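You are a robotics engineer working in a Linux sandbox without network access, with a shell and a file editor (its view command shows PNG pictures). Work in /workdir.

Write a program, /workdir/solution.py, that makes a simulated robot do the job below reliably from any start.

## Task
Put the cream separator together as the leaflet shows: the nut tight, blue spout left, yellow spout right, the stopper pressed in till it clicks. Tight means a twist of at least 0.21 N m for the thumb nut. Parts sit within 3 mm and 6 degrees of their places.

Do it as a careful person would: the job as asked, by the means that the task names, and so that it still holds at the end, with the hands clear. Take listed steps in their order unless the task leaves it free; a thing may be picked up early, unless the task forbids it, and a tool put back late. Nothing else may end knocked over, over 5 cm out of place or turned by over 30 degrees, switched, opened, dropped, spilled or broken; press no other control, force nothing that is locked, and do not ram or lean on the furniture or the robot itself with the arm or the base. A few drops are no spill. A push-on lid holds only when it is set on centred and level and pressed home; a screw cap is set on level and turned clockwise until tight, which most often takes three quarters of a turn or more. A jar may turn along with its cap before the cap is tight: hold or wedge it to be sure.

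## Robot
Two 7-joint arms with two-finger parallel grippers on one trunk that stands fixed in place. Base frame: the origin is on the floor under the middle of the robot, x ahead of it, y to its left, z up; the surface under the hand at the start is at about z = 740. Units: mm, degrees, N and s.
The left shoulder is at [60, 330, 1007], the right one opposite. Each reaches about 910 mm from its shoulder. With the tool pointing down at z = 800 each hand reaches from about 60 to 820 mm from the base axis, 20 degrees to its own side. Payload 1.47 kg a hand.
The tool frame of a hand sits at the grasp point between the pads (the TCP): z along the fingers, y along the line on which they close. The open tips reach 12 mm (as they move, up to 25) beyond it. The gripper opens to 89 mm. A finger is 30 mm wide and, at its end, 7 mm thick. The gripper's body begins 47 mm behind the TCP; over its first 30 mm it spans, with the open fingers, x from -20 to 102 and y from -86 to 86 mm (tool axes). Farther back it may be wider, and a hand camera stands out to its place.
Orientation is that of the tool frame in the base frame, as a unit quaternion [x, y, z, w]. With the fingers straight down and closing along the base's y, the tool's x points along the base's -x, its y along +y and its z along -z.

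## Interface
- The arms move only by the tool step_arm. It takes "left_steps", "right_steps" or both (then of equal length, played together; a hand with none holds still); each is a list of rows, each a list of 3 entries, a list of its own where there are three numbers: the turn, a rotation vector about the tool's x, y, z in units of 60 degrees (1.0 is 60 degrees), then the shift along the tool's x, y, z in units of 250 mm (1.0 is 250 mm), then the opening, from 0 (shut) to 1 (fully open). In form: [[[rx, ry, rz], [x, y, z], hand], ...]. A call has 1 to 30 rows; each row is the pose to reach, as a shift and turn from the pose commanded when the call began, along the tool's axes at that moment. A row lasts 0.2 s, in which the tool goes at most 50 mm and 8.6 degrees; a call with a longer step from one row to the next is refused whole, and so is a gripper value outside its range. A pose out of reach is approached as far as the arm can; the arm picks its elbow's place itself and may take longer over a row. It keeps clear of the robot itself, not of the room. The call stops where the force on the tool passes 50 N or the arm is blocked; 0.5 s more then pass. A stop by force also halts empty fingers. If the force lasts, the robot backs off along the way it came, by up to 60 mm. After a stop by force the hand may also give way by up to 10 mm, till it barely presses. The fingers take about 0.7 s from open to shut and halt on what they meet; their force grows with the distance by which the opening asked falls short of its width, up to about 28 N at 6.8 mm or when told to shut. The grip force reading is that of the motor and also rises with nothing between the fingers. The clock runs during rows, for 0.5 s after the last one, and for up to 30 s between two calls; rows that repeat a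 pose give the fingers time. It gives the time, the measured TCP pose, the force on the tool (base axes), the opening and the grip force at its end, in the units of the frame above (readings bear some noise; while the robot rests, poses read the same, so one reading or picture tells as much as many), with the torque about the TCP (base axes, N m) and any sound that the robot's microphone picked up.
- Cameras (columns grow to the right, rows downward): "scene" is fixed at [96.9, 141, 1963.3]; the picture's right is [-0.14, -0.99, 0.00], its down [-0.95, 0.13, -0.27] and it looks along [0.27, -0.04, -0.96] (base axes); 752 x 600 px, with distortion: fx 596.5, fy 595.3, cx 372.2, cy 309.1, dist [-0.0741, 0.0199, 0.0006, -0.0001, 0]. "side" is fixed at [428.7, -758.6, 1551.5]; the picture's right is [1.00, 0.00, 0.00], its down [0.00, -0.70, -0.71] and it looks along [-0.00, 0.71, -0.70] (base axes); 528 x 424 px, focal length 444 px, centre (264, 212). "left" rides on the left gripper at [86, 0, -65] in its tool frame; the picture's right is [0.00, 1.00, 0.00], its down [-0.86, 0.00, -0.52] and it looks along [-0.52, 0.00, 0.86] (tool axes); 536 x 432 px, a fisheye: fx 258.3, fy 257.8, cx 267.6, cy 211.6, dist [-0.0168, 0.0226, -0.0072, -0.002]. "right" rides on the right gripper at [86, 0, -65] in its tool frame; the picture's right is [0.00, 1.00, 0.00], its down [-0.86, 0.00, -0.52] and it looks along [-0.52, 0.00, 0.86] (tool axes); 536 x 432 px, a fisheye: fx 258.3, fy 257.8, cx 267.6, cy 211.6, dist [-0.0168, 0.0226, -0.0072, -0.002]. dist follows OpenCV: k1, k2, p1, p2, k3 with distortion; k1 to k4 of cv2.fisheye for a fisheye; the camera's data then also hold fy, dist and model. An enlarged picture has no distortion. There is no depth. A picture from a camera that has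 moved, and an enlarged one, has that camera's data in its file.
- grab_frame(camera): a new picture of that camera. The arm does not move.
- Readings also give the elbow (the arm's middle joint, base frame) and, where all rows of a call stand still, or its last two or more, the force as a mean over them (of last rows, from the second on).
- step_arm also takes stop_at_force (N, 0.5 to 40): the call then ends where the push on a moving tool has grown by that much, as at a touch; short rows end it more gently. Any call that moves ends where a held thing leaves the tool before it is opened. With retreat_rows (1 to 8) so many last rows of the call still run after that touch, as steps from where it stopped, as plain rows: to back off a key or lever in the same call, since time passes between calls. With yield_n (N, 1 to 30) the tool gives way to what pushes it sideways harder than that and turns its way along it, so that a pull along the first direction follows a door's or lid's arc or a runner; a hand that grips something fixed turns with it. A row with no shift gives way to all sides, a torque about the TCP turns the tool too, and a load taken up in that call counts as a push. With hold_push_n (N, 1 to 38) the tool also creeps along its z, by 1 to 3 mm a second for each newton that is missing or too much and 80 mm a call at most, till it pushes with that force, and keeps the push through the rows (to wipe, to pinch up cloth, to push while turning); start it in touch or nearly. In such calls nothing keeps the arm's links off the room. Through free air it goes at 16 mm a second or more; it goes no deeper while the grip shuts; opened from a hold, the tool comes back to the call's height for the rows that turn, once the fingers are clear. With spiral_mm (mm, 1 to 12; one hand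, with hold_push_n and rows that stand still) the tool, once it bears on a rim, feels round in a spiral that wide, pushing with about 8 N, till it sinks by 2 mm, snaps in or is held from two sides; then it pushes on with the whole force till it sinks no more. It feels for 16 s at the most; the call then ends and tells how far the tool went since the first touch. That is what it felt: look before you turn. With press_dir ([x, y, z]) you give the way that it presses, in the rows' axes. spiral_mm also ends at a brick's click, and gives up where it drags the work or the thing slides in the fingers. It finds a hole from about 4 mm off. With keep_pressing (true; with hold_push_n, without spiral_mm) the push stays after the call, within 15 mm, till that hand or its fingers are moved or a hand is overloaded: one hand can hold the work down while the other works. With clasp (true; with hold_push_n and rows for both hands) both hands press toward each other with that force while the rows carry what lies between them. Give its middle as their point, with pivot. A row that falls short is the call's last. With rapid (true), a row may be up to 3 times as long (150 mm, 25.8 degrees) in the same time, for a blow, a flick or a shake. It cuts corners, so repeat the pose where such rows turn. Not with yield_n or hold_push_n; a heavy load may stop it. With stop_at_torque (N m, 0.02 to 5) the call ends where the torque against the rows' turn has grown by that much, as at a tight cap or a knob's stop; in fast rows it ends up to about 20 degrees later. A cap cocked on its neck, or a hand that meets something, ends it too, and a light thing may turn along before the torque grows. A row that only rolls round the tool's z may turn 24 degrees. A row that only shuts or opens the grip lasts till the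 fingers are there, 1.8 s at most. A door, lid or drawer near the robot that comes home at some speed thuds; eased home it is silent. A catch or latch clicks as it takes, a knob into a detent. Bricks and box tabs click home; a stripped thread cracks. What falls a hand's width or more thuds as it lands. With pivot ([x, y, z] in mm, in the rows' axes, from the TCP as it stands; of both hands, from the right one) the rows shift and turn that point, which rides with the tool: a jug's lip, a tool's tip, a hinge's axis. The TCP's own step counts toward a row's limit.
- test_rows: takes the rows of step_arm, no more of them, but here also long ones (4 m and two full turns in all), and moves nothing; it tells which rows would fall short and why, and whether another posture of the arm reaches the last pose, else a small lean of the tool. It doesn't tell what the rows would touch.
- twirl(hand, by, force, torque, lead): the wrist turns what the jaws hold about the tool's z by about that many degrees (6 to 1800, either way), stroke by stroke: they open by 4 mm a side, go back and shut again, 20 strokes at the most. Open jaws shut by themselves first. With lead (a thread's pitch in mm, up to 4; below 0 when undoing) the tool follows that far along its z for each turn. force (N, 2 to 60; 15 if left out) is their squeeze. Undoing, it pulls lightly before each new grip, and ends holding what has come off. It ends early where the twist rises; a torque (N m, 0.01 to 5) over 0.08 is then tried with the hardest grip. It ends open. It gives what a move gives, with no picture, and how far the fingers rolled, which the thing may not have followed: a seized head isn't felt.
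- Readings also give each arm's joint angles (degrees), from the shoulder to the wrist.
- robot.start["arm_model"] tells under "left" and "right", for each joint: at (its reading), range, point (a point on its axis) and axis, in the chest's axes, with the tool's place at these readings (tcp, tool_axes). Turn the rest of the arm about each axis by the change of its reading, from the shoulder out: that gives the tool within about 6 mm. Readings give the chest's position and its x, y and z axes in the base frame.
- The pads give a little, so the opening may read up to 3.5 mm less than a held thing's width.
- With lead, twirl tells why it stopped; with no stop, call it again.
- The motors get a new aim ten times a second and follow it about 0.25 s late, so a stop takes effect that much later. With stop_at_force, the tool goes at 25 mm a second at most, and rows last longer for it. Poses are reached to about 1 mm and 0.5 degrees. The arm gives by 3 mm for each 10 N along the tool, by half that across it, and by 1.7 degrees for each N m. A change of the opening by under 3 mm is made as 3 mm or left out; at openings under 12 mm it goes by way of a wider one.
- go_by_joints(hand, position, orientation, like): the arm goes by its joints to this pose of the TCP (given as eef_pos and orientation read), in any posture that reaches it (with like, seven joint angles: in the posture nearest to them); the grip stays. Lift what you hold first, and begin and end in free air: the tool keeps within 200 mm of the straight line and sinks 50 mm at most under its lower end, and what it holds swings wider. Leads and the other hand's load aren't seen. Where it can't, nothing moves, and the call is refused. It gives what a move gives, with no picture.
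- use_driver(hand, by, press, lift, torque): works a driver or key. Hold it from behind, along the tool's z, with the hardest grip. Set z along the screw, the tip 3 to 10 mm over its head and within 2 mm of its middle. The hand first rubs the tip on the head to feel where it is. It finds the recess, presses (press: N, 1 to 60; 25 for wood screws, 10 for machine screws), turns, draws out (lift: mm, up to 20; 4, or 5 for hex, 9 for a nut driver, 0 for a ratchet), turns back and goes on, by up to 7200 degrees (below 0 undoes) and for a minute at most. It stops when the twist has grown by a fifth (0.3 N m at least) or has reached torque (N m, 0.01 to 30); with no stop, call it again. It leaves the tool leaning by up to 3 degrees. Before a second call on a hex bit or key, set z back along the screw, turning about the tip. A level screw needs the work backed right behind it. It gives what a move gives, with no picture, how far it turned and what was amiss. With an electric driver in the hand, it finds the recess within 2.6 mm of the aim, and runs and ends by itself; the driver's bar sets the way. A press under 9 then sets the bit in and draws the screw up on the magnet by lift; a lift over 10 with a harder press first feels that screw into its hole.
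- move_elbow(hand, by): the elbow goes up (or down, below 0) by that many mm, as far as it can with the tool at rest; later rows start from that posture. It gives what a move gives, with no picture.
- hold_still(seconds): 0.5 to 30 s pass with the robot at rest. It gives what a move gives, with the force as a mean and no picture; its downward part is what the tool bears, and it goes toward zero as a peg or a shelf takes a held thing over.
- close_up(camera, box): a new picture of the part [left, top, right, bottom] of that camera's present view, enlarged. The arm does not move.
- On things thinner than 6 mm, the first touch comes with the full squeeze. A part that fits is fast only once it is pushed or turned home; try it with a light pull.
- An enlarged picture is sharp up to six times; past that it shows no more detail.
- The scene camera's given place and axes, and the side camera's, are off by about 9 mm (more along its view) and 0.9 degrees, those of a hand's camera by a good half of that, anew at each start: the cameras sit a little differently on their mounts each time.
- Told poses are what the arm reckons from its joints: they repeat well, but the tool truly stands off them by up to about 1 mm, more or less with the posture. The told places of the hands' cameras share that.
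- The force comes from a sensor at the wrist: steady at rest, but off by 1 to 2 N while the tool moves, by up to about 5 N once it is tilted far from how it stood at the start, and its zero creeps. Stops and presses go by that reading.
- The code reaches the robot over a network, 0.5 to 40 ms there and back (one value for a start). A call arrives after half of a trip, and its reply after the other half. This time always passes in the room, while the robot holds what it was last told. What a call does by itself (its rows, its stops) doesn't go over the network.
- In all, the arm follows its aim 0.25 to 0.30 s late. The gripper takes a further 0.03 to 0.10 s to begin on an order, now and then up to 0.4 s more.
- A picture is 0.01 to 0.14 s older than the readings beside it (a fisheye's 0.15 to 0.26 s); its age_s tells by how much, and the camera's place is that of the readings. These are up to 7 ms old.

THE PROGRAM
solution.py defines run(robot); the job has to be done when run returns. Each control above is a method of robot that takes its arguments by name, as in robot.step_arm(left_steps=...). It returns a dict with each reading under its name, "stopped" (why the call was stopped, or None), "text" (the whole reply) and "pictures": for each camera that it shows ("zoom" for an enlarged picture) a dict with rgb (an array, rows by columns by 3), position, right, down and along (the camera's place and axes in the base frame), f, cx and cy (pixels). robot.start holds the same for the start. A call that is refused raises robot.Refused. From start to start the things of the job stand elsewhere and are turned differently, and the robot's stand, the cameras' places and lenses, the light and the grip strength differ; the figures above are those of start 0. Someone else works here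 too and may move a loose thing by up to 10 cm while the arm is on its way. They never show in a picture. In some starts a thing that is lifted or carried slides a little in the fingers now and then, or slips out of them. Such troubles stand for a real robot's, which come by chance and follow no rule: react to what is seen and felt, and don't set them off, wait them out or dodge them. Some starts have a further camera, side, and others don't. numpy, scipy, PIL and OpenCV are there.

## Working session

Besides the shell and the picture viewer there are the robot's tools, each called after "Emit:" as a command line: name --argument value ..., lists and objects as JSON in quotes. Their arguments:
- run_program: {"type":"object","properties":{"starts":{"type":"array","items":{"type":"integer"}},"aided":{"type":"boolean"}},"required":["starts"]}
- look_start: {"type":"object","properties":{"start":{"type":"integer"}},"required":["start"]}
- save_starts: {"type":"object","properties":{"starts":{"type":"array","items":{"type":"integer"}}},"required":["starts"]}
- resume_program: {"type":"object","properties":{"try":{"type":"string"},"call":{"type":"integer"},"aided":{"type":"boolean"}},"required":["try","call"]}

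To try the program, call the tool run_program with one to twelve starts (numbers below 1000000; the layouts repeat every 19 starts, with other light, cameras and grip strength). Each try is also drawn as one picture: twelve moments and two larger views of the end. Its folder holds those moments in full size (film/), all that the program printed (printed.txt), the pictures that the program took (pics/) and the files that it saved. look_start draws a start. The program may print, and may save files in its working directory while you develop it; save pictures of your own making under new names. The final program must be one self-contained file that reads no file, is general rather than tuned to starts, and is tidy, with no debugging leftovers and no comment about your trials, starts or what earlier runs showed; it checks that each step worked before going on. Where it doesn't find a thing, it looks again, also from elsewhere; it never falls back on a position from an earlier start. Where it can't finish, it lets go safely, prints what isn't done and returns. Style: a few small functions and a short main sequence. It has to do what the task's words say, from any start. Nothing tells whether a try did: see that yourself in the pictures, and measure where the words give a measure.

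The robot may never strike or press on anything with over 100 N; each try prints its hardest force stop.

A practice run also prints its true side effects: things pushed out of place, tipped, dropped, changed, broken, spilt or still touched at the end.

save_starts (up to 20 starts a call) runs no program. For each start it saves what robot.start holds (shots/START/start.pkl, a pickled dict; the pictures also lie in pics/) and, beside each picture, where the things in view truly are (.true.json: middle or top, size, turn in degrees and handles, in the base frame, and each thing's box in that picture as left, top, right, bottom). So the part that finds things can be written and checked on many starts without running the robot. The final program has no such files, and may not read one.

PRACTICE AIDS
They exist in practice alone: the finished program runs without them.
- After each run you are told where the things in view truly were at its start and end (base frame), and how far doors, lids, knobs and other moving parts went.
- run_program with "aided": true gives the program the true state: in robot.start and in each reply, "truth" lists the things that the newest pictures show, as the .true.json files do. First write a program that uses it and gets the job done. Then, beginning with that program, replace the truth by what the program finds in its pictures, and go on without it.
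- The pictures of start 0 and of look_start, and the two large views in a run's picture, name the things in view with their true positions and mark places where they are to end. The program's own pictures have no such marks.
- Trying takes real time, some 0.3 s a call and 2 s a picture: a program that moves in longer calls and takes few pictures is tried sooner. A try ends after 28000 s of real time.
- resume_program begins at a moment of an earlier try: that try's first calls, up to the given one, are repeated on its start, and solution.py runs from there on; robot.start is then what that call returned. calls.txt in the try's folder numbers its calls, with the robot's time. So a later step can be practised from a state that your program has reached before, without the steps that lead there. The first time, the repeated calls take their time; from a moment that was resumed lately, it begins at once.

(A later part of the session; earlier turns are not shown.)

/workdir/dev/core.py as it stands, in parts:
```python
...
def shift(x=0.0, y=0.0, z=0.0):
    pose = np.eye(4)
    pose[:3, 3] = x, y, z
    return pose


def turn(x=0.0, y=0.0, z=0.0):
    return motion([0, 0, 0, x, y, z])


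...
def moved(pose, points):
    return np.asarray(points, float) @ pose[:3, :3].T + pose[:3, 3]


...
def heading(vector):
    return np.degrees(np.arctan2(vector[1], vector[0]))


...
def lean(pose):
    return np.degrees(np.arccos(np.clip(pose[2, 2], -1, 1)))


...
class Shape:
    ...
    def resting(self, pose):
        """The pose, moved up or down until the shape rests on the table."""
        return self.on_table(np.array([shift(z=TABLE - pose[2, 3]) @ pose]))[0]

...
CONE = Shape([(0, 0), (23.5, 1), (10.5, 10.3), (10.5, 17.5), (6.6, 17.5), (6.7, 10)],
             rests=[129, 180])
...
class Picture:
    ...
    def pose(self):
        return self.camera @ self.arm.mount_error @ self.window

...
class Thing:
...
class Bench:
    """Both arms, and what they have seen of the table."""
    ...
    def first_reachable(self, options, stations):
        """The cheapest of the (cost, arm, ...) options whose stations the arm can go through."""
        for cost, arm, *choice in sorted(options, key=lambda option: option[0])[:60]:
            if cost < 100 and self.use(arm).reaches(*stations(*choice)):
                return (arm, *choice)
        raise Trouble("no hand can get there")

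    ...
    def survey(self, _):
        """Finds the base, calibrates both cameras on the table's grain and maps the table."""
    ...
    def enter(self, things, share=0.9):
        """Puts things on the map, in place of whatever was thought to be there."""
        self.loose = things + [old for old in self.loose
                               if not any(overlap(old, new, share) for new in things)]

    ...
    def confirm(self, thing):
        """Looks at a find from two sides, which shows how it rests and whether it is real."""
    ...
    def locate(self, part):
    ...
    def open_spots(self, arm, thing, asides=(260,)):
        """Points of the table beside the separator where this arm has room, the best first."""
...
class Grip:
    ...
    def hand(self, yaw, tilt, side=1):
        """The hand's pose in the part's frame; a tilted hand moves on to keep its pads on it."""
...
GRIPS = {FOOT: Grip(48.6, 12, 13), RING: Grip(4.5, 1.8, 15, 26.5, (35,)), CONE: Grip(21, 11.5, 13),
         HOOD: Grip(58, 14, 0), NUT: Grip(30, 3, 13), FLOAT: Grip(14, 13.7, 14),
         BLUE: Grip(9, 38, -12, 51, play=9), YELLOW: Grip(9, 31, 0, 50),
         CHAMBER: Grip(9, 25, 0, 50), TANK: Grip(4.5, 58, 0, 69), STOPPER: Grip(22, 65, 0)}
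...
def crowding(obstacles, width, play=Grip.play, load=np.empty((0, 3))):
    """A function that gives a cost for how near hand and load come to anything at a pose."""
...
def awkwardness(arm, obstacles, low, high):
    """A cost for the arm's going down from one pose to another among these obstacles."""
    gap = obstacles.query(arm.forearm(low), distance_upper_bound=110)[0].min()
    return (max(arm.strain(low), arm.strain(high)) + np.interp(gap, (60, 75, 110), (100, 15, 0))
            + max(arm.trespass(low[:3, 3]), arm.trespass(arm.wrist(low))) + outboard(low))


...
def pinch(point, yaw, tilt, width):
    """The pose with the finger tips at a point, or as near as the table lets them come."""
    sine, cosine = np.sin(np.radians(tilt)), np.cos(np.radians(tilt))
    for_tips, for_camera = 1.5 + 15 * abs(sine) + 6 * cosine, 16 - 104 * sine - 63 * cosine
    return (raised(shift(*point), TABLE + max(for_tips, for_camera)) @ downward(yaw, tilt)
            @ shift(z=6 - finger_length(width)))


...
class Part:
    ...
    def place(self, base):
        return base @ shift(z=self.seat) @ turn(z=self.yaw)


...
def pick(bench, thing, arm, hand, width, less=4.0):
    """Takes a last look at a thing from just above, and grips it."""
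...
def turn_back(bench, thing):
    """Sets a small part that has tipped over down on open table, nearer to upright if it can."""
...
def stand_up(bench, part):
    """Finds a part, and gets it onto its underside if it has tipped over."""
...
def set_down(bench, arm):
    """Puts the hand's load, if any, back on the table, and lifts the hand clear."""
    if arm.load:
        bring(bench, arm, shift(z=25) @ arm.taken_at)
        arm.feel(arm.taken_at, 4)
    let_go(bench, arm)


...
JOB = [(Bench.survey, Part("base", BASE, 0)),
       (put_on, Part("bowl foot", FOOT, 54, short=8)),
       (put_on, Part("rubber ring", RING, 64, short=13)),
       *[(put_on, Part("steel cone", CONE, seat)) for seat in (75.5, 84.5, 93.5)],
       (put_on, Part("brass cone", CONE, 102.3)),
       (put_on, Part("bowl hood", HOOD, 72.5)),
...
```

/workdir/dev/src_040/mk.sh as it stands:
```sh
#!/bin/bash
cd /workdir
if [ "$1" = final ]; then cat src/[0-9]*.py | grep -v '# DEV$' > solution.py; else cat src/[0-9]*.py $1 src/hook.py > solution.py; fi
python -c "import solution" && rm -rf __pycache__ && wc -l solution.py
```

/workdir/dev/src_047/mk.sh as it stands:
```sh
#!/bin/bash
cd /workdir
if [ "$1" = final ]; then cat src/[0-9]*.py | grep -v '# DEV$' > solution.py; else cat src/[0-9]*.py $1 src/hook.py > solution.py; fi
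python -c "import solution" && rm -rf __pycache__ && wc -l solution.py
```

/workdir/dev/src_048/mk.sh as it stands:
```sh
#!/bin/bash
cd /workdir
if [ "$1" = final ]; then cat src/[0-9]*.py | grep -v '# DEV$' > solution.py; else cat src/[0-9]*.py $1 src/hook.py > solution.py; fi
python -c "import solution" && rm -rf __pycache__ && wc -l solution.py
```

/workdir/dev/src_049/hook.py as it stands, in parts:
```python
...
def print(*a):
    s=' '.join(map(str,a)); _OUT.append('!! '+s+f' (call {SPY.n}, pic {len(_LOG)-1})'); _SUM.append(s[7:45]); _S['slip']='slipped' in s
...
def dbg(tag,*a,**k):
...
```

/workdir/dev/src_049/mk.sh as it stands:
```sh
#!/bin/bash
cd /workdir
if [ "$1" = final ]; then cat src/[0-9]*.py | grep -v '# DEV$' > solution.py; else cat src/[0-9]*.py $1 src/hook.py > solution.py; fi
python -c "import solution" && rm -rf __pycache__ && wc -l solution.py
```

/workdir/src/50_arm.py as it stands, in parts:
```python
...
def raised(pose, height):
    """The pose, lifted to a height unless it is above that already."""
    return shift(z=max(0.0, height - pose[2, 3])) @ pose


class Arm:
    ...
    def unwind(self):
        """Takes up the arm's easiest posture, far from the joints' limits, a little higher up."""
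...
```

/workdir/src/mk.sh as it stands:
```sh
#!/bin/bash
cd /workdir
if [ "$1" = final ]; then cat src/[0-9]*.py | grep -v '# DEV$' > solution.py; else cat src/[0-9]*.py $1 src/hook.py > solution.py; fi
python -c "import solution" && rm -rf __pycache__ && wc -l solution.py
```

```bash
cd /workdir && cat src/40_find.py; cat runs/049_start178/printed.txt | head -40; grep -n 'step' runs/049_start178/dbg.txt | head -30
```

```text
# ---------------------------------------------------------- finding things

SURE = 12.0  # the evidence from which a thing counts as seen
FAINT = 8.0  # the evidence that will do where a thing is expected


@dataclass(eq=False)
class Thing:
    shape: Shape
    pose: np.ndarray
    score: float
    name: str = ""

    @property
    def middle(self):
        return moved(self.pose, (0, 0, self.shape.height / 2))

    @property
    def lying(self):
        return lean(self.pose) > 55

    @property
    def evidence(self):
        """The score, weighted so that long outlines count for more than short ones."""
        return self.score * np.sqrt(self.shape.length)

    @property
    def skin(self):
        return moved(self.pose, self.shape.skin)


def summits(votes, count, floor):
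    """The (column, row) of the highest local maxima."""
    rows, columns = np.nonzero((votes >= cv2.dilate(votes, np.ones((15, 15)))) & (votes > floor))
    return np.c_[columns, rows][np.argsort(-votes[rows, columns])[:count]]


def find_resting(shape, pictures, count, turned=0.0, attitude=np.eye(4)):
    """The likeliest places of a shape that rests on the table in about this attitude."""
    rims, rest, guesses = Shape(shape.section), shape.resting(attitude), []
    for picture in pictures:
        v, u = np.mgrid[:picture.rgb.shape[0]:2, :picture.rgb.shape[1]:2]
        votes, tiles = np.zeros(u.shape, np.float32), u // 110 * 10 + v // 110
        poses = np.tile(rest, (*u.shape, 1, 1))
        poses[..., :2, 3] += picture.points(np.c_[u.ravel(), v.ravel()])[:, :2].reshape(*u.shape, 2)
        for tile in (tiles == number for number in np.unique(tiles)):
            edges = rims.edges(moved(np.linalg.inv(poses[tile].mean(axis=0)), picture.pose[:3, 3]))
            edges = edges[::1 + len(edges) // 150]
            votes[tile] = picture.agreement(edges, poses[tile], 1).mean(axis=1)
        for column, row in summits(votes, count, 0.13):
            if all(apart(poses[row, column], other) > 3 for other in guesses):
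                guesses.append(poses[row, column])
    return [Thing(shape, *fit(shape, pictures, guess, (5, 5, 0, 0, 0, turned),
                              tries=1200 if turned else 150)) for guess in guesses]


def find_tipped(shape, pictures):
    """The likeliest poses of a part that leans on something or has tipped over."""
    leaning = [turn(z=yaw) @ turn(y=tilt) for tilt in (16, 38) for yaw in range(0, 360, 30)]
    return [thing for attitude in leaning + shape.tipped
            for thing in find_resting(shape, pictures, 2, 18, attitude)]


def study(thing, pictures):
    """Finds out from close pictures how a thing rests, which may be otherwise than it seemed."""
    shape, middle = thing.shape, shift(*thing.middle)
    thing.pose, thing.score = refit(shape, pictures, thing.pose, (5, 5, 0, 0, 0, 6 * thing.lying),
                                    (10, 10, 16, 22, 22, 10 * thing.lying), middle)
    bar = 1.12 * thing.score
    for attitude in shape.tipped:
        guess = shape.resting(middle @ attitude)
        pose, score = fit(shape, pictures, guess, (9, 9, 0, 0, 0, 18), middle, 600)
        if score > bar:
            thing.pose, thing.score, bar = pose, score, score
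    find_tube(thing, pictures)


def refind(thing, pictures, within):
    """The thing as the pictures show it, so near to where it stood or lay."""
    spread = within, within, 0, 0, 0, 8 * thing.lying
    return Thing(thing.shape, *fit(thing.shape, pictures, thing.pose, spread, shift(*thing.middle)))


def find_stopper(pictures):
    """The likeliest poses of the stopper, lying or standing, with its knob on a dark spot."""
    found = []
    for picture in pictures:
        scale = picture.lens[0, 0] / (picture.pose[2, 3] - TABLE)
        dark, guesses = picture.paint("black"), []
        for spot in summits(blur(dark, 5 * scale) - blur(dark, 14 * scale), 8, 0.2):
            for height, poses in ((82.5, [np.eye(4)]),
                                  (11, [turn(z=yaw) @ turn(y=88) for yaw in range(0, 360, 30)])):
                knob = shift(*picture.points([spot], TABLE + height)[0])
                guesses += [fit(STOPPER, [picture], knob @ pose @ shift(z=-72), (4, 4, 0, 0, 0, 18),
                                knob, 400) for pose in poses]
        for pose, _ in sorted(guesses, key=lambda guess: -guess[1])[:2]:
            found.append(refind(Thing(STOPPER, pose, 0), pictures, 5))
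    return sorted(found, key=lambda thing: -thing.score)[:1]


def tint(pictures, points):
    """How much bluer (above 0) or yellower than the table the points look from most above."""
    values = np.zeros(len(points))
    for picture in sorted(pictures, key=lambda p: -apart(p.pose, shift(*points.mean(axis=0)))):
        values = np.where(picture.shows(points), sample(picture.tint(), picture.pixels(points))[0],
                          values)
    return values


def find_tube(thing, pictures):
    """Turns a spout's pose so that x runs along its tube; tells whether that has its colour."""
    if thing.shape not in (BLUE, YELLOW):
        return True
    fan = np.vstack([circle(r, thing.shape.height - 18 - 0.15 * r, 360) for r in range(70, 116, 5)])
    colour = tint(pictures, moved(thing.pose, fan[:, :3])) * (1 if thing.shape is BLUE else -1)
    around = ramp(colour, 0.45, 0.75).reshape(-1, 360).mean(axis=0)
    yaw = np.argmax(sum(np.roll(around, k) * (10 - abs(k)) for k in range(-9, 10)))
    thing.pose = thing.pose @ turn(z=yaw * (around[yaw] > 0.25))
    return around[yaw] > 0.4


def find_leaflet(pictures, base):
    """The pose of the middle of the leaflet's front edge, which stands behind the base."""
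    def border(inset):
        return np.vstack([line((0.45 * inset, -210, inset), (0.45 * inset, 210, inset), 4)]
                         + [line((0, y, 0), (54, y, 120), 4) for y in (inset - 210, 210 - inset)])

    inner, outer = (np.vstack([border(side * inset)[:, :3] for inset in (3, 7, 15, 40)])
                    for side in (1, -1))
    papers = [(picture, picture.paint("white") - 0.5) for picture in pictures]

    def score(poses, _):
        return sum(sample(paper, p.pixels(inner, poses)).mean(axis=1)
                   - sample(paper, p.pixels(outer, poses)).mean(axis=1) for p, paper in papers)

    return search(score, base @ shift(300, 250), (130, 250, 0, 0, 0, 25), tries=4000)[0]


NAMES = {FOOT: "bowl foot", RING: "rubber ring", CONE: "steel cone", HOOD: "bowl hood",
         NUT: "thumb nut", BLUE: "blue spout", YELLOW: "yellow spout", CHAMBER: "float chamber",
         FLOAT: "milk float", TANK: "milk tank", STOPPER: "tank stopper", BLOCK: "tap block"}


def identify(thing, pictures):
    """Names a thing, by its colour where the shape does not tell."""
    thing.name = NAMES[thing.shape]
    thing.score *= find_tube(thing, pictures)
    if thing.shape is CONE:
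        skirt = moved(thing.pose, circle(17, 5.5, 40)[:, :3])
        if np.median(tint(pictures, skirt)) < -0.2:
            thing.name = "brass cone"


def find_things(pictures, shapes):
    """All loose things of these shapes in the pictures."""
    found = find_stopper(pictures) if STOPPER in shapes else []
    for shape in (shape for shape in shapes if shape is not STOPPER):
        found += find_resting(shape, pictures, 8 if shape in (CONE, BLOCK) else 4,
                              45 * (shape is BLOCK))
    for thing in found:
        if thing.evidence > SURE:
            identify(thing, pictures)
    return distinct(found)


def distinct(found, least=SURE):
    """The well-founded finds, the best first; where two claim one place, the better one wins."""
    things = []
    for thing in sorted(found, key=lambda thing: -thing.evidence):
        if thing.evidence > least and not any(overlap(thing, other) for other in things):
            things.append(thing)
    return things


def overlap(one, other, share=0.9):
    gap = np.linalg.norm((one.middle - other.middle)[:2])
    return gap < share * (one.shape.radius + other.shape.radius)


(rubber ring): it slipped out of the f | (steel cone): it slipped out of the fi | (steel cone): it slipped out of the fi | (steel cone): it slipped out of the fi | (steel cone): it slipped out of the fi | (steel cone): it slipped out of the fi | (steel cone): no hand can get there | (steel cone): no hand can get there | (steel cone): no hand can get there | (steel cone): no hand can get there | e: put_on (steel cone), put_on (steel  | base [479 -51] elbow 514 1141 real 4677
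```

```bash
cd /workdir && grep -v '^ inward\|^ tube\|^ bring\|test:' runs/049_start178/dbg.txt | cut -c1-170 | sed -n 1,140p
```

```text
== survey base call 4 t 2 cpu 0
 fingers [0.5 0.8 -0.3] 1.69 88.7
 fingers [0.0 0.2 0.0] 1.7 88.7
 fingers [-0.3 0.1 -0.0] 2.06 88.7
 fingers [-0.0 0.0 -0.1] 2.07 88.7
survey [479.2 -50.8]-0.5 [479.7 -50.5]-0.1 leaf[791 234] miank63 blout41 flber32 yeout31 boood30 thnut26 booot26 ruing26 brone25 stone24 mioat21 taper21 stone20 taock20 s
== put_on bowl foot call 83 t 97 cpu 100
 elbow left -92 [-6.0 -42.0 25.0 156.0 23.0 50.0 -18.0] [-1.0 -40.0 20.0 156.0 19.0 48.0 -14.0]
 confirm p19 ev40 d[-0.1 0.3 0.0 0.0 0.0 0.0]
 plan left tw-0 tilt0 [443 229 775] tw-3 tilt0 [479 -51 829]
 hover p20 ev39 d[0.0 -0.1 0.0 0.0 0.0 0.0]
 held p21 ev30 d[-1.0 0.9 0.7 -0.0 -0.0 -0.0] w47.6
 lower [0.2 0.3 0.3]
 inspect p22 ev32 d[-0.1 -0.6 -0.2 0.0 0.0 0.0]
== put_on rubber ring call 116 t 177 cpu 114
 elbow right 91 [25.0 -41.0 25.0 154.0 23.0 49.0 -18.0] [30.0 -40.0 21.0 155.0 20.0 48.0 -15.0]
 confirm p25 ev41 d[0.2 0.1 0.0 0.0 0.0 0.0]
 plan left tw104 tilt35 [315 -61 771] tw-63 tilt35 [506 -49 835]
 hover p26 ev26 d[-0.4 0.7 0.0 0.0 0.0 0.0]
  call 140: None stopped in row 7 (left hand): the held thing left the tool; the commanded pose is now the measured one
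!! put_on (rubber ring): it slipped out of the fingers (call 140, pic 26)
  lies 
 confirm p29 ev35 d[0.4 -0.2 0.0 0.0 0.0 0.0]
 plan right tw-142 tilt35 [333 -121 771] tw72 tilt35 [506 -53 835]
 elbow right 163 [-42.0 -36.0 83.0 124.0 7.0 83.0 120.0] [-35.0 -13.0 83.0 124.0 -12.0 84.0 139.0]
 hover p30 ev27 d[-0.2 0.0 0.0 0.0 0.0 0.0]
 held p31 ev22 d[0.1 -0.6 0.9 -0.7 5.7 -0.1] w3.5
 held p32 ev25 d[-0.0 0.3 0.1 0.0 -0.0 0.0] w3.5
 lower [-0.4 0.0 -0.0]
 inspect p33 ev22 d[0.7 -1.3 -0.5 0.0 0.0 0.0]
== put_on steel cone call 179 t 277 cpu 136
 elbow right 100 [21.0 -31.0 37.0 146.0 28.0 46.0 -21.0] [51.0 -25.0 9.0 147.0 6.0 42.0 -4.0]
 confirm p36 ev27 d[-0.1 0.3 0.0 0.0 0.0 0.0]
 elbow right -129 [14.0 -48.0 -23.0 135.0 -17.0 91.0 -2.0] [-3.0 -44.0 -12.0 136.0 -9.0 88.0 -12.0]
 plan left tw5 tilt-8 [349 122 778] tw-3 tilt-8 [476 -48 854]
 hover p37 ev29 d[-0.7 0.1 0.0 0.0 0.0 0.0]
 held p38 ev18 d[-0.3 0.9 0.7 0.0 -0.0 0.0] w20.9
 lower [0.1 -0.3 0.5]
 inspect p39 ev19 d[0.4 -0.7 0.5 0.0 0.0 0.0]
== put_on steel cone call 212 t 325 cpu 146
 confirm p42 ev25 d[0.0 0.2 0.0 0.0 0.0 0.0]
 plan left tw5 tilt-15 [346 373 779] tw-3 tilt-15 [478 -50 863]
 hover p43 ev30 d[-0.2 0.0 0.0 0.0 0.0 0.0]
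  call 233: thud stopped in row 4 (left hand): the held thing left the tool; the commanded pose is now the measured one
!! put_on (steel cone): it slipped out of the fingers (call 233, pic 43)
  lies 
 confirm p48 ev23 d[0.2 0.3 0.0 -22.7 178.6 0.0]
 turn left [408.4 312.5 773.5] 3 180 [446.9 151.2 767.2] -119 126
 hover p49 ev14 d[-0.4 0.6 0.0 0.0 -0.0 2.1]
  call 264: None stopped in row 10 (left hand): the held thing left the tool; the commanded pose is now the measured one
!! put_on (steel cone): it slipped out of the fingers (call 264, pic 49)
  lies 
 confirm p52 ev17 d[0.2 1.0 0.0 26.9 178.0 -0.0]
 turn left [431.1 259.0 773.5] 11 180 [446.9 151.2 767.2] -119 126
 hover p53 ev12 d[-1.2 -0.1 0.0 0.0 -0.0 -8.0]
 elbow left -103 [-28.0 -50.0 17.0 138.0 13.0 91.0 -17.0] [-21.0 -49.0 13.0 138.0 10.0 90.0 -12.0]
 confirm p56 ev31 d[-0.0 0.1 0.0 0.0 0.0 0.0]
 plan right tw10 tilt22 [747 -59 780] tw49 tilt22 [479 -52 864]
 hover p57 ev37 d[-0.1 0.4 0.0 0.0 0.0 0.0]
  call 317: thud stopped in row 9 (right hand): the held thing left the tool; the commanded pose is now the measured one
!! put_on (steel cone): it slipped out of the fingers (call 317, pic 57)
  lies 
 inspect p58 ev22 d[-0.1 -1.0 -9.1 -0.1 0.2 0.0]
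 inspect p59 ev19 d[0.6 -0.5 -8.3 0.3 -0.3 0.0]
 inspect p60 ev17 d[0.4 -0.7 -8.3 0.0 -0.3 0.0]
 elbow left -103 [-6.0 -38.0 31.0 152.0 27.0 49.0 -21.0] [17.0 -34.0 10.0 153.0 9.0 44.0 -7.0]
 confirm p63 ev18 d[-0.1 -0.1 0.0 6.7 179.9 -0.0]
 turn left [428.1 128.8 773.5] -1 180 [446.9 151.2 767.2] -119 126
 hover p64 ev17 d[-0.1 0.7 0.0 -0.0 -0.0 4.7]
 elbow left -118 [-10.0 -40.0 35.0 151.0 31.0 50.0 -24.0] [3.0 -35.0 23.0 152.0 20.0 46.0 -15.0]
 confirm p67 ev18 d[0.0 -0.1 0.0 23.6 178.4 -0.0]
 turn left [433.3 127.7 773.5] -2 180 [446.9 151.2 767.2] -119 126
 hover p68 ev16 d[-0.7 0.5 0.0 0.0 0.0 -4.1]
 elbow left -203 [-30.0 -53.0 49.0 150.0 49.0 62.0 -38.0] [4.0 -36.0 22.0 153.0 19.0 46.0 -14.0]
 elbow left -156 [-1.0 -50.0 35.0 155.0 15.0 60.0 50.0] [35.0 -40.0 4.0 155.0 -14.0 60.0 74.0]
 elbow left 118 [75.0 -30.0 -46.0 121.0 -6.0 76.0 -71.0] [55.0 -23.0 -32.0 121.0 4.0 75.0 -80.0]
 elbow left 159 [43.0 -55.0 -24.0 137.0 -20.0 95.0 26.0] [14.0 -48.0 -9.0 138.0 -6.0 90.0 9.0]
 elbow right -109 [38.0 -35.0 -31.0 128.0 -2.0 78.0 -76.0] [14.0 -30.0 -14.0 128.0 9.0 79.0 -87.0]
 elbow right -101 [6.0 -46.0 -18.0 135.0 -13.0 90.0 -7.0] [-0.0 -45.0 -14.0 135.0 -10.0 89.0 -10.0]
 confirm p81 ev14 d[-0.4 -0.0 0.0 0.0 -0.0 1.2]
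 turn left [436.4 137.9 775.2] -86 168 [447.4 336.5 766.0] 140 120
 hover p82 ev18 d[0.5 0.4 0.0 -0.0 0.0 -0.2]
  call 449: None stopped in row 4 (left hand): the held thing left the tool; the commanded pose is now the measured one
!! put_on (steel cone): it slipped out of the fingers (call 449, pic 82)
  lies 
 confirm p85 ev18 d[0.1 -0.0 0.0 -21.0 178.8 0.0]
 turn left [435.9 125.8 773.5] -1 180 [446.9 151.2 767.2] -119 126
 hover p86 ev16 d[-0.1 0.9 0.0 -0.0 0.0 -1.8]
 elbow left -181 [-7.0 -53.0 41.0 154.0 21.0 62.0 44.0] [24.0 -41.0 14.0 155.0 -6.0 59.0 68.0]
 elbow left 173 [46.0 -56.0 -26.0 137.0 -21.0 96.0 29.0] [25.0 -50.0 -15.0 138.0 -11.0 91.0 15.0]
 elbow right -95 [34.0 -34.0 -28.0 129.0 1.0 78.0 -79.0] [28.0 -32.0 -24.0 129.0 3.0 78.0 -82.0]
 elbow right -142 [18.0 -50.0 -25.0 135.0 -19.0 92.0 1.0] [0.0 -45.0 -15.0 136.0 -10.0 89.0 -10.0]
 confirm p99 ev15 d[-0.5 -0.2 0.3 -0.9 0.4 1.8]
 turn left [437.3 135.8 775.4] -90 168 [447.4 152.0 766.0] -121 120
 hover p100 ev18 d[0.3 0.4 0.0 -0.0 -0.0 -0.3]
 confirm p103 ev23 d[0.2 0.1 0.0 0.0 0.0 0.0]
 plan left tw-4 tilt0 [442 146 776] tw12 tilt0 [479 -51 861]
 hover p104 ev30 d[0.1 0.3 0.0 0.0 0.0 0.0]
  call 569: None stopped in row 6 (left hand): the held thing left the tool; the commanded pose is now the measured one
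!! put_on (steel cone): it slipped out of the fingers (call 569, pic 104)
  lies 
 inspect p105 ev19 d[0.6 -0.8 -7.7 -0.4 -0.4 -0.0]
 inspect p106 ev17 d[0.6 -0.7 -7.8 -0.1 -0.4 -0.0]
 inspect p107 ev17 d[0.3 -0.7 -8.2 -0.1 0.1 0.0]
 elbow left -124 [-23.0 -39.0 31.0 131.0 4.0 79.0 74.0] [-6.0 -34.0 20.0 131.0 -5.0 80.0 83.0]
 elbow right -98 [35.0 -34.0 -29.0 128.0 0.0 78.0 -78.0] [29.0 -32.0 -25.0 128.0 3.0 79.0 -81.0]
 elbow right -148 [20.0 -50.0 -26.0 135.0 -20.0 92.0 2.0] [-17.0 -43.0 -4.0 136.0 -2.0 87.0 -20.0]
 elbow left 95 [-12.0 -37.0 -30.0 152.0 -26.0 48.0 20.0] [-17.0 -35.0 -25.0 152.0 -22.0 46.0 16.0]
 confirm p117 ev4 d[-2.6 1.4 0.0 -0.0 0.0 -3.9]
 confirm p119 ev14 d[0.0 1.8 0.0 0.0 0.0 -1.0]
!! put_on (steel cone): no hand can get there (call 634, pic 119)
 elbow left 148 [40.0 -54.0 -23.0 137.0 -18.0 94.0 24.0] [26.0 -50.0 -16.0 138.0 -12.0 91.0 16.0]
 elbow right -103 [7.0 -47.0 -19.0 136.0 -13.0 89.0 -6.0] [-0.0 -45.0 -15.0 136.0 -10.0 88.0 -10.0]
 confirm p132 ev15 d[-0.3 1.4 0.0 -0.0 -0.0 -0.7]
!! put_on (steel cone): no hand can get there (call 693, pic 132)
 elbow left 109 [71.0 -29.0 -44.0 121.0 -4.0 76.0 -73.0] [48.0 -22.0 -26.0 121.0 7.0 76.0 -83.0]
 elbow left 146 [39.0 -53.0 -23.0 137.0 -18.0 94.0 24.0] [21.0 -49.0 -13.0 138.0 -9.0 90.0 12.0]
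 elbow right -95 [34.0 -33.0 -28.0 128.0 0.0 78.0 -78.0] [28.0 -32.0 -24.0 128.0 3.0 78.0 -81.0]
 elbow right -141 [18.0 -50.0 -25.0 135.0 -19.0 92.0 1.0] [1.0 -45.0 -15.0 136.0 -11.0 89.0 -9.0]
 confirm p145 ev14 d[0.0 1.7 0.0 0.0 0.0 -1.9]
!! put_on (steel cone): no hand can get there (call 753, pic 145)
 elbow left 184 [49.0 -57.0 -27.0 137.0 -23.0 97.0 31.0] [17.0 -48.0 -10.0 138.0 -8.0 90.0 10.0]
 elbow right -100 [36.0 -34.0 -29.0 128.0 -0.0 79.0 -78.0] [30.0 -32.0 -25.0 128.0 3.0 79.0 -81.0]
 elbow right -149 [20.0 -50.0 -26.0 135.0 -20.0 92.0 2.0] [-13.0 -43.0 -6.0 136.0 -4.0 88.0 -17.0]
 elbow left 104 [-9.0 -37.0 -32.0 151.0 -27.0 48.0 21.0] [-32.0 -32.0 -11.0 152.0 -8.0 44.0 6.0]
 confirm p158 ev4 d[-6.7 9.7 13.3 -28.6 10.7 5.4]
 confirm p160 ev14 d[-0.3 1.8 -0.0 0.0 -0.0 -2.4]
!! put_on (steel cone): no hand can get there (call 822, pic 160)
!! Not done: put_on (steel cone), put_on (steel cone), put_on (brass cone), put_on (bowl hood), put_on (thumb nut), tighten (thumb nut), free_float (milk float), put_on (
```

```bash
cd /workdir && cat > dev/x.py <<'EOF'

# ---- dev harness: rights the cone that lies upside down
def run(robot):
    early = robot.start['time_s'] < 450
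    bench = Bench(robot); bench.survey(0)
    part=next(p for a,p in JOB if p.name=='steel cone'); dbg('step', part, bench, 'right')
    for a,p in JOB[1:4]: bench.built.append(Thing(p.shape,p.place(bench.base),1,p.name))
    xy = (408,312) if early else (551,76)
    t=Thing(CONE,CONE.resting(shift(*xy,760)@turn(y=180)),5,'steel cone'); bench.confirm(t); bench.enter([t])
    try: turn_back(bench,t)
    except Trouble as e: print('       '+str(e)); set_down(bench,bench.active)
    t.score=5
    for _ in range(2):
        try: stand_up(bench,part); break
        except Trouble as e: print('       '+str(e)); set_down(bench,bench.active)
EOF
src/mk.sh dev/x.py
```

```text
1623 solution.py
```

Emit:
resume_program --try "049_start178" --call 233 --aided true

```text
start 178: the program ran to its end; ended at 556 s after 126 calls; force stops 0; side effects: none; picture: runs/050_start178/film.png
truly, at the start (base frame, mm): bowl foot middle [444.0, 229.0, 755.0], turned -153.0 degrees; rubber ring middle [330.0, -83.0, 744.0], turned -37.0 degrees; steel cone middle [749.0, -58.0, 749.0], turned 179.0 degrees; steel cone middle [353.0, 120.0, 749.0], turned -68.0 degrees; steel cone middle [348.0, 375.0, 749.0], turned -94.0 degrees; brass cone middle [335.0, 11.0, 749.0], turned 54.0 degrees; bowl hood middle [339.0, 271.0, 768.0], turned 94.0 degrees; blue spout middle [356.0, -263.0, 765.0], turned -83.0 degrees; yellow spout middle [664.0, -206.0, 764.0], turned -18.0 degrees; float chamber middle [409.0, -528.0, 761.0], turned -140.0 degrees; milk float middle [503.0, 409.0, 751.0], turned -179.0 degrees; milk tank middle [623.0, -503.0, 777.0], turned -44.0 degrees; thumb nut middle [587.0, 107.0, 747.0], turned -73.0 degrees; tank stopper middle [673.0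, 130.0, 750.0], turned -180.0 degrees
truly, at the end (base frame, mm): bowl foot middle [480.0, -51.0, 809.0], turned 178.0 degrees; rubber ring middle [481.0, -51.0, 808.0], turned -101.0 degrees; steel cone middle [749.0, -58.0, 749.0], turned 179.0 degrees; steel cone middle [480.0, -51.0, 824.0], turned -85.0 degrees; steel cone middle [451.0, 284.0, 749.0], turned 54.0 degrees; brass cone middle [335.0, 11.0, 749.0], turned 54.0 degrees; bowl hood middle [339.0, 271.0, 768.0], turned 94.0 degrees; blue spout middle [356.0, -263.0, 765.0], turned -83.0 degrees; yellow spout middle [664.0, -206.0, 764.0], turned -18.0 degrees; float chamber middle [409.0, -528.0, 761.0], turned -140.0 degrees; milk float middle [503.0, 409.0, 751.0], turned -179.0 degrees; milk tank middle [623.0, -503.0, 777.0], turned -44.0 degrees; thumb nut middle [587.0, 107.0, 747.0], turned -73.0 degrees; tank stopper middle [673.0, 130.0, 750.0], turned -180.0 degrees; tap block middle [620.0, 210.0, 751.0], turned -90.0 degrees
it slipped out of the fingers | base [479 -51] elbow 395 1141 real 254
```

```bash
cd /workdir && cut -c1-170 runs/050_start178/dbg.txt
```

```text
 elbow left 121 [-3.0 60.0 76.0 67.0 -41.0 89.0 -87.0] [18.0 39.0 27.0 70.0 -1.0 79.0 -106.0]
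 fingers [0.3 0.7 0.4] 1.67 88.7
 fingers [0.1 0.2 0.1] 1.66 88.7
 fingers [-0.4 0.2 0.6] 2.05 88.4
 fingers [-0.0 0.1 -0.0] 2.05 88.4
survey [478.9 -50.7]-0.1 [479.9 -50.3]-0.2 leaf[791 234] miank57 blout40 yeout33 boood30 flber26 thnut26 brone25 mioat21 taper21 taock20 stone17 booot16
== right steel cone call 91 t 463 cpu 138
 confirm p20 ev23 d[1.1 1.1 0.0 0.0 0.0 0.8] err[0.1 -0.9 -0.2] lean180/180
 turn left [416.7 300.4 766.0] 145 120 [454.7 349.3 823.1] -2 120
 hover p21 ev22 d[-1.8 -0.7 0.0 -0.0 -0.0 -1.3] err[-1.7 -1.5 -0.2] lean180/180
 bring left [454.7 349.3 848.1] 840.0
  call 111: None stopped in row 11 (left hand): the held thing left the tool; the commanded pose is now the measured one
!!        it slipped out of the fingers (call 111, pic 21)
 elbow left -100 [-27.0 -45.0 26.0 157.0 25.0 51.0 -20.0] [-4.0 -41.0 5.0 158.0 5.0 47.0 -4.0]
  lies [749.0, -58.0, 749.0] t0 [480.0, -51.0, 824.0] t0 [451.0, 284.0, 749.0] t0
 confirm p24 ev25 d[0.1 0.3 0.0 0.0 0.0 0.0] err[-0.7 -0.8 -0.2] lean0/0
```

Emit:
resume_program --try "049_start178" --call 569 --aided true

```text
start 178: the program ran to its end; ended at 1552 s after 270 calls; force stops 1, the hardest at 60 N; side effects: none; picture: runs/051_start178/film.png
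truly, at the start (base frame, mm): bowl foot middle [444.0, 229.0, 755.0], turned -153.0 degrees; rubber ring middle [330.0, -83.0, 744.0], turned -37.0 degrees; steel cone middle [749.0, -58.0, 749.0], turned 179.0 degrees; steel cone middle [353.0, 120.0, 749.0], turned -68.0 degrees; steel cone middle [348.0, 375.0, 749.0], turned -94.0 degrees; brass cone middle [335.0, 11.0, 749.0], turned 54.0 degrees; bowl hood middle [339.0, 271.0, 768.0], turned 94.0 degrees; blue spout middle [356.0, -263.0, 765.0], turned -83.0 degrees; yellow spout middle [664.0, -206.0, 764.0], turned -18.0 degrees; float chamber middle [409.0, -528.0, 761.0], turned -140.0 degrees; milk float middle [503.0, 409.0, 751.0], turned -179.0 degrees; milk tank middle [623.0, -503.0, 777.0], turned -44.0 degrees; thumb nut middle [587.0, 107.0, 747.0], turned -73.0 degrees; tank stopper middle [673.0, 130.0, 750.0], turned -180.0 degrees
truly, at the end (base frame, mm): bowl foot middle [479.0, -51.0, 809.0], turned 178.0 degrees; rubber ring middle [480.0, -51.0, 808.0], turned -101.0 degrees; steel cone middle [480.0, -50.0, 842.0], turned -149.0 degrees; steel cone middle [479.0, -51.0, 824.0], turned -92.0 degrees; steel cone middle [480.0, -50.0, 833.0], turned -168.0 degrees; brass cone middle [335.0, 11.0, 749.0], turned 54.0 degrees; bowl hood middle [339.0, 271.0, 768.0], turned 94.0 degrees; blue spout middle [356.0, -263.0, 765.0], turned -83.0 degrees; yellow spout middle [664.0, -206.0, 764.0], turned -18.0 degrees; float chamber middle [409.0, -528.0, 761.0], turned -140.0 degrees; milk float middle [503.0, 409.0, 751.0], turned -179.0 degrees; milk tank middle [623.0, -503.0, 777.0], turned -44.0 degrees; thumb nut middle [587.0, 107.0, 747.0], turned -73.0 degrees; tank stopper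 middle [673.0, 130.0, 750.0], turned -180.0 degrees
it is no longer where it was | it is nowhere to be seen | it is nowhere to be seen | base [479 -51] elbow 429 1191 real 918
```

```bash
cd /workdir && grep -v elbow runs/051_start178/dbg.txt | cut -c1-200; sed -n 560,575p runs/051_start178/calls.txt | cut -c1-200
```

```text
 fingers [-0.3 0.8 0.2] 1.67 88.7
 fingers [-0.0 0.2 -0.0] 1.68 88.7
 fingers [-0.3 0.1 0.5] 2.06 88.4
 fingers [-0.0 0.0 0.0] 2.06 88.4
survey [479.1 -50.6]-0.2 [479.8 -50.3]-0.2 leaf[791 234] miank61 blout40 yeout31 flber30 boood30 thnut26 brone24 mioat22 taock21 taper20
== right steel cone call 94 t 1168 cpu 129
 confirm p20 ev4 d[-4.3 -11.3 8.7 -3.6 -18.7 8.3] err[67.7 115.7 -66.6] lean161/0
 turn right [544.2 65.0 781.8] 44 180 [500.0 -310.6 764.5] -3 180
 hover p21 ev3 d[-6.8 -1.3 0.0 -0.0 -0.0 2.8] err[60.9 114.5 -66.6] lean161/0
!!        it is no longer where it was (call 110, pic 21)
 confirm p34 ev2 d[6.9 -5.6 0.0 -0.0 -0.0 -145.2] err[-108.8 -562.8 -70.3] lean129/0
 confirm p36 ev3 d[-9.2 8.0 6.7 -22.4 -4.4 5.1] err[-40.5 623.3 11.4] lean106/0
 confirm p38 ev4 d[-9.1 -8.9 1.0 1.0 -4.7 -5.3] err[400.5 529.0 -78.3] lean125/4
 confirm p40 ev4 d[3.4 9.9 8.0 -28.3 2.5 1.8] err[120.4 626.0 12.7] lean101/0
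!!        it is nowhere to be seen (call 195, pic 40)
 confirm p50 ev4 d[1.3 1.9 0.0 -0.0 -0.0 2.6] err[-29.7 617.1 4.7] lean129/0
 confirm p52 ev2 d[0.0 -4.3 0.0 0.0 -0.0 -2.2] err[-117.4 -563.4 -70.3] lean129/0
 confirm p54 ev4 d[-1.1 6.8 6.7 -20.2 26.2 4.3] err[93.2 622.9 11.4] lean106/0
 confirm p56 ev4 d[5.1 0.6 20.4 0.6 7.6 9.6] err[75.9 545.1 25.1] lean122/0
!!        it is nowhere to be seen (call 269, pic 56)
560 1047.2 s close_up
561 1049.2 s test_rows
562 1050.9 s step_arm
563 1052.5 s step_arm
564 1053.5 s hold_still
565 1053.5 s close_up
566 1056.8 s step_arm
567 1057.9 s step_arm
568 1061.1 s step_arm
569 1063.6 s step_arm
570 1064.6 s hold_still
571 1064.7 s grab_frame
572 1065.7 s hold_still
573 1065.7 s grab_frame
574 1067.0 s step_arm
575 1067.1 s test_rows
```

```bash
cd /workdir && cat dev/tip.py; cat dev/y.py; cat src/20_shapes.py | sed -n 1,147p
```

```text
# ---- dev harness: tips parts over, then recovers them
def run(robot):
    bench = Bench(robot); bench.survey(0); rnd=np.random.default_rng(int(bench.arms[0].lens['rgb'].sum()))
    parts={p.name:p for a,p in JOB if a is put_on}
    for name in ['brass cone','bowl hood','brass cone','bowl foot','thumb nut','milk float']:
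        part=parts[name]; dbg('step', part, bench, 'tip')
        try:
            thing = bench.locate(part)
            if thing.lying: continue
            arm, hand, spin = choose_grip(bench, thing, part.place(bench.base))
            pick(bench, thing, arm, hand, GRIPS[part.shape].width)
            opts=[(0,arm,shift(*spot+(0,0,h))@downward(heading(spot-arm.shoulder)+tw,tl),tl) for spot in bench.open_spots(arm,thing,(190,260,330,400))[:6] for tw in [-90,-60,-30,30,60,90] for tl,h in ((105,140),(95,100),(88,75))]
            obs=bench.obstacles(thing); cr=crowding(obs,30); opts=[(cr(o[2])+min(30,awkwardness(arm,obs,o[2],o[2]))+rnd.uniform(0,20)+(115-o[3])/2,*o[1:3]) for o in opts]
            _,goal=bench.first_reachable(opts,lambda p:[raised(arm.pose,950),raised(p,950),p])
            spot=goal[:3,3]; arm.travel(goal,950); arm.jaws(min(89,arm.width+25)); arm.move(arm.pose@shift(z=-35),15); arm.rise(950); robot.hold_still(seconds=2)
            thing.pose[2,3]=TABLE; arm.opening=89; bench.view(arm,*spot[:2],HIGH)
            dbg('TIPPED',*[(t['centre'],t['tilt']) for t in robot.truth if t['name']==name])
            t=stand_up(bench,part)
            dbg('END',*[(t['centre'],t['tilt']) for t in robot.truth if t['name']==name])
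        except (Trouble,StopIteration) as e:
            print('       '+str(e)); arm=bench.active
            with suppress(Trouble): set_down(bench,arm)
            if arm.fell_short and not arm.load:
                with suppress(robot.Refused): arm.unwind()

# ---- dev harness: spouts put on askew
import dataclasses as _dc
_job=list(JOB); _run0=run
def run(robot):
    k=int(abs(robot.start['left_eef_pos'][0]*10))%2
    JOB[:]=[(a,_dc.replace(p,yaw=p.yaw+((6,-7),(-5,0.5))[k][p.shape is YELLOW]) if a is put_on and p.shape in (BLUE,YELLOW) else p) for a,p in _job]
    _run0(robot)
# ------------------------------------------------------------------ shapes

def circle(radius, height, count):
    """Points on a level circle, and its direction at each."""
    angle = np.arange(count) * 2 * np.pi / count
    x, y = np.cos(angle), np.sin(angle)
    return np.c_[radius * x, radius * y, np.full(count, height), -y, x, np.zeros(count)]


def line(start, end, spacing):
    """Points on a straight line, and its direction at each."""
    way = np.subtract(end, start)
    length = np.linalg.norm(way)
    along = np.arange(spacing / 2, length, spacing)[:, None] / length
    return np.c_[start + along * way, np.ones_like(along) * way / length]


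def box(low, high, spacing=5.0):
    """Points on the faces of a box."""
    ticks = [np.linspace(a, b, 1 + int(np.ceil((b - a) / spacing))) for a, b in zip(low, high)]
    points = np.array(list(product(*ticks)))
    return points[((points == low) | (points == high)).any(axis=1)]


class Shape:
    """A turned solid, given by the (radius, height) corners of its section.

    `outlines` are further edges, as level rectangles (x0, x1, y0, y1, z), `extras` are
    points on further solid pieces, `colours` are (colour, points, whether they have it),
    and `rests` are the tilts at which it can lie when it has tipped over.
    """

    def __init__(self, section, outlines=(), extras=(), colours=(), rests=()):
        self.section, self.colours, self.rests = np.array(section, float), colours, rests
        self.radius, self.height = self.section.max(axis=0)
        self.spacing = 0.8 + self.radius / 20
        self.sides = list(zip(self.section, np.roll(self.section, -1, axis=0)))
        self.lines = [line((*a, z), (*b, z), self.spacing) for x0, x1, y0, y1, z in outlines
                      for a in ((x0, y0), (x1, y1)) for b in ((x0, y1), (x1, y0))]
        self.solid = np.zeros((int(5 * self.height) + 10, int(5 * self.radius) + 10), np.uint8)
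        cv2.fillPoly(self.solid, [np.round(5 * self.section).astype(np.int32)], 1)
        rings = [circle(r, h, 2 + int(2 * r))[:, :3] for a, b in self.sides
                 for r, h in np.linspace(a, b, 2 + int(np.linalg.norm(b - a) / 4))[1:]]
        self.skin = np.vstack([*rings, *extras])
        self.length = (2 * np.pi * self.section[:, 0].sum()
                       + self.spacing * sum(map(len, self.lines)))
        self.tipped = [turn(z=yaw) @ turn(y=tilt) @ shift(z=-self.height / 2) for tilt in rests
                       for yaw in range(0, 360, 30 if tilt < 180 else 360)]

    def on_table(self, poses):
        """The poses, each raised as far as the shape would reach into the table."""
        cosine, (radius, height) = poses[:, 2, 2:3], self.section.T
        lowest = (height * cosine - radius * np.sqrt(np.abs(1 - cosine ** 2))).min(axis=1)
        poses[:, 2, 3] = np.maximum(poses[:, 2, 3], TABLE - lowest)
        return poses

    def resting(self, pose):
        """The pose, moved up or down until the shape rests on the table."""
        return self.on_table(np.array([shift(z=TABLE - pose[2, 3]) @ pose]))[0]

    def edges(self, eye):
        """The points, with directions, on the edges that are seen from `eye`."""
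        found = [circle(r, h, int(2 * np.pi * (r + 6) / self.spacing))
                 for r, h in self.section if r > 0]
        for (r0, h0), (r1, h1) in self.sides:
            across = (r0 * (h1 - h0) + (r1 - r0) * (eye[2] - h0))
            if abs(h1 - h0) > 3 and abs(across) < abs(h1 - h0) * np.hypot(*eye[:2]) and r0 + r1:
                graze = np.arccos(across / ((h1 - h0) * np.hypot(*eye[:2])))
                for angle in np.arctan2(eye[1], eye[0]) + np.array([graze, -graze]):
                    out = np.array([np.cos(angle), np.sin(angle)])
                    found.append(line((*r0 * out, h0), (*r1 * out, h1), self.spacing))
        found = np.vstack(found + self.lines)
        rays = eye - found[:, :3]
        rays /= np.linalg.norm(rays, axis=1, keepdims=True)
        probes = (found[:, None, :3]
                  + rays[:, None] * np.arange(1, 2 * self.radius + self.height, 0.7)[:, None])
        cells = 5 * np.dstack([np.hypot(probes[..., 0], probes[..., 1]), probes[..., 2]])
        core = cv2.erode(self.solid, np.ones((3, 3)))
        hidden = cv2.remap(core, cells.astype(np.float32), None, cv2.INTER_NEAREST).any(axis=1)
        return found[~hidden]


def finger_length(width):
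    """How far the finger tips reach beyond the TCP at this opening."""
    return np.sqrt(55.0 ** 2 - (width / 2 - 8.9) ** 2) - 30.0


def finger_outline(width):
    """The edges of both finger tips that the hand's camera sees, in the tool's frame."""
    y, z = width / 2 + 0.4, finger_length(width) - 1
    corners = np.array([(15, y + 7, z - 14), (15, y + 7, z), (15, y, z), (-15, y, z),
                        (-15, y, z - 25)])
    return np.vstack([line(*corners[k:k + 2] * (1, side, 1), 0.7)
                      for k in range(4) for side in (1, -1)])


def lipped(height, floor):
    """The section of a pan whose lip takes the next pan."""
    lip = [(49.7, -7), (54.1, -7), (54.1, 0), (52.7, 0), (51, -3), (51, -6), (47.7, -6)]
    return [(49.7, 1.5), *[(r, height + h) for r, h in lip], *floor]


def stripes(aside, heights):
    return np.array(list(product([0], (-aside, aside), heights)))


def spout(height):
    gutter = [(47.7, 3), (35.5, 3), (35.5, 18), (33.6, 18), (33.6, 0)]
    tube = box((55, -TUBE_WIDTH / 2, 7), (TUBE_END, TUBE_WIDTH / 2, 33))
    return Shape(lipped(height, gutter), extras=[tube], rests=[84])


TUBE_END, TUBE_WIDTH = 119, 16
FOOT = Shape([(6.6, 0), (29, 0), (29, 10), (24.3, 10), (24.3, 17.5), (10.5, 26.1), (10.5, 30),
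              (6.6, 30)], rests=[138, 180])
RING = Shape([(25, 0), (29, 0), (29, 8), (25, 8)],
             colours=[("red", circle(27, 8, 40), True), ("red", circle(15, 4, 20), False)])
CONE = Shape([(0, 0), (23.5, 1), (10.5, 10.3), (10.5, 17.5), (6.6, 17.5), (6.7, 10)],
             rests=[129, 180])
HOOD = Shape([(0, 0), (29, 0), (29, 33), (13, 51), (13, 56), (6.6, 56), (6.7, 49.5), (0, 20)],
             rests=[87, 125, 180])
NUT = Shape([(5.3, 1.2), (11, 0), (11, 3.8), (14.8, 3.8), (14, 15), (5.3, 15)], rests=[90, 180],
            colours=[("brass", circle(10, 13, 20), True), ("brass", circle(24, 8, 20), False)])
BLUE, YELLOW = spout(51), spout(48)
CHAMBER = Shape(lipped(42, [(47.7, 12), (24, 12), (24, 16), (21.4, 16), (21.4, 12), (0, 0)]),
                rests=[83])
FLOAT = Shape([(0, 0), (19.9, 2), (19.7, 11.8), (7, 13), (6.8, 21.8), (0, 21.8)],
              rests=[92, 143, 180])
TANK = Shape([(6, 0), (49.7, 1.5), (49.7, 11), (69.5, 26), (72, 75), (67.8, 75), (66.6, 27),
              (48.4, 12), (11, 12), (11, 24), (8, 24), (6.4, 21)], rests=[87])
STOPPER = Shape([(0, 0), (3.5, 0), (4.7, 2.5), (4.7, 11.3), (8.6, 11.3), (8.6, 14.5), (2.8, 15),
                 (2.8, 60.8), (8.7, 60.8), (10.8, 63), (10.8, 80.6), (8.2, 82.7), (0, 82.7)],
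                colours=[("brass", stripes(1.5, range(2, 56, 2)), True),
                         ("brass", stripes(8, range(20, 52, 2)), False),
                         ("black", stripes(6, range(64, 81, 2)), True),
                         ("black", stripes(17, range(64, 81, 2)), False)], rests=[88])
HELD_STOPPER = Shape(STOPPER.section, colours=STOPPER.colours[:3])  # between black fingers
BLOCK = Shape([(0, 22), (6.2, 22)], [(-30, 30, -30, 30, 22)], [box((-30, -30, 0), (30, 30, 22), 3)])
BASE = Shape([(0, 12), (55.8, 44), (56, 56), (52.8, 56), (51, 54), (51, 50), (12, 50), (12, 53),
              (6, 54), (6, 122), (5, 124.5), (5, 140), (3.9, 141.1), (0, 141.1)],
             [(-66, 138, -84, 84, 12), (-60, -46.5, 46.5, 80.5, 12),
              (-60, -46.5, -80.5, -46.5, 12)],
             [box((-66, -84, 0), (138, 84, 12), 4), box((0, -30, 12), (132, 30, 42)),
              box((98, -68, 40), (122, 15, 60)), box((98, -68, 60), (122, -44, 96))])
LEAFLET = np.array([(0.42 * z, y, z) for y in range(-210, 211, 6) for z in range(0, 270, 6)])
```

```bash
cd /workdir && cat > dev/tip2.py <<'EOF'

# ---- dev harness: turns cones upside down, then recovers them
def _flip(bench, thing):
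    shape, obstacles, options = thing.shape, bench.obstacles(thing), []
    up = not thing.lying
    width = 21 if up else 47
    waist = moved(thing.pose, (0, 0, 14 if up else 1))
    crowded, around = crowding(obstacles, width), np.arange(0, 360, 30)
    def cost(hand): return crowded(hand) + awkwardness(arm, obstacles, hand, raised(hand, bench.clear))
    for arm, (before, after) in product(bench.arms, [(-35,85)] if up else [(-12,40),(0,52)]):
        spots = bench.open_spots(arm, thing, (190, 260, 330, 400))[:8]
        lift = shift(z=38 if up else 4)
        put = min((lift@pinch(s,a,after,width) for s,a in product(spots,around)), key=cost)
        for askew in around if up else [180]:
            take = pinch(waist, heading(thing.pose[:3, 2]) + askew, before, width)
            if up: take = thing.pose @ GRIPS[CONE].hand(askew, before)
            options.append((cost(take)+min(60,cost(put)), arm, take, put))
    arm,take,put = bench.first_reachable(options, lambda take, put: [raised(hand, height) for hand in (take, put) for height in (bench.clear, 0, bench.clear)])
    pick(bench, thing, arm, np.linalg.inv(thing.pose) @ take, width, less=width - 12)
    arm.taken_at = put; set_down(bench, arm); thing.score=9
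def run(robot):
    bench = Bench(robot); bench.survey(0)
    part=next(p for a,p in JOB if p.name=='brass cone'); name=part.name
    for k in range(3):
        dbg('step', part, bench, 'tip')
        try:
            for _ in range(4):
                thing = bench.locate(part)
                dbg('STATE',*[(t['centre'],t['tilt']) for t in robot.truth if t['name']==name])
                if lean(thing.pose)>165: break
                _flip(bench, thing)
            dbg('step', part, bench, 'right')
            t=stand_up(bench,part)
            dbg('END',*[(t['centre'],t['tilt']) for t in robot.truth if t['name']==name])
        except (Trouble,StopIteration) as e:
            print('       '+str(e)); arm=bench.active
            with suppress(Trouble): set_down(bench,arm)
            if arm.fell_short and not arm.load:
                with suppress(robot.Refused): arm.unwind()
            if isinstance(e,Impasse): break
EOF
src/mk.sh dev/tip2.py
```

```text
1648 solution.py
```

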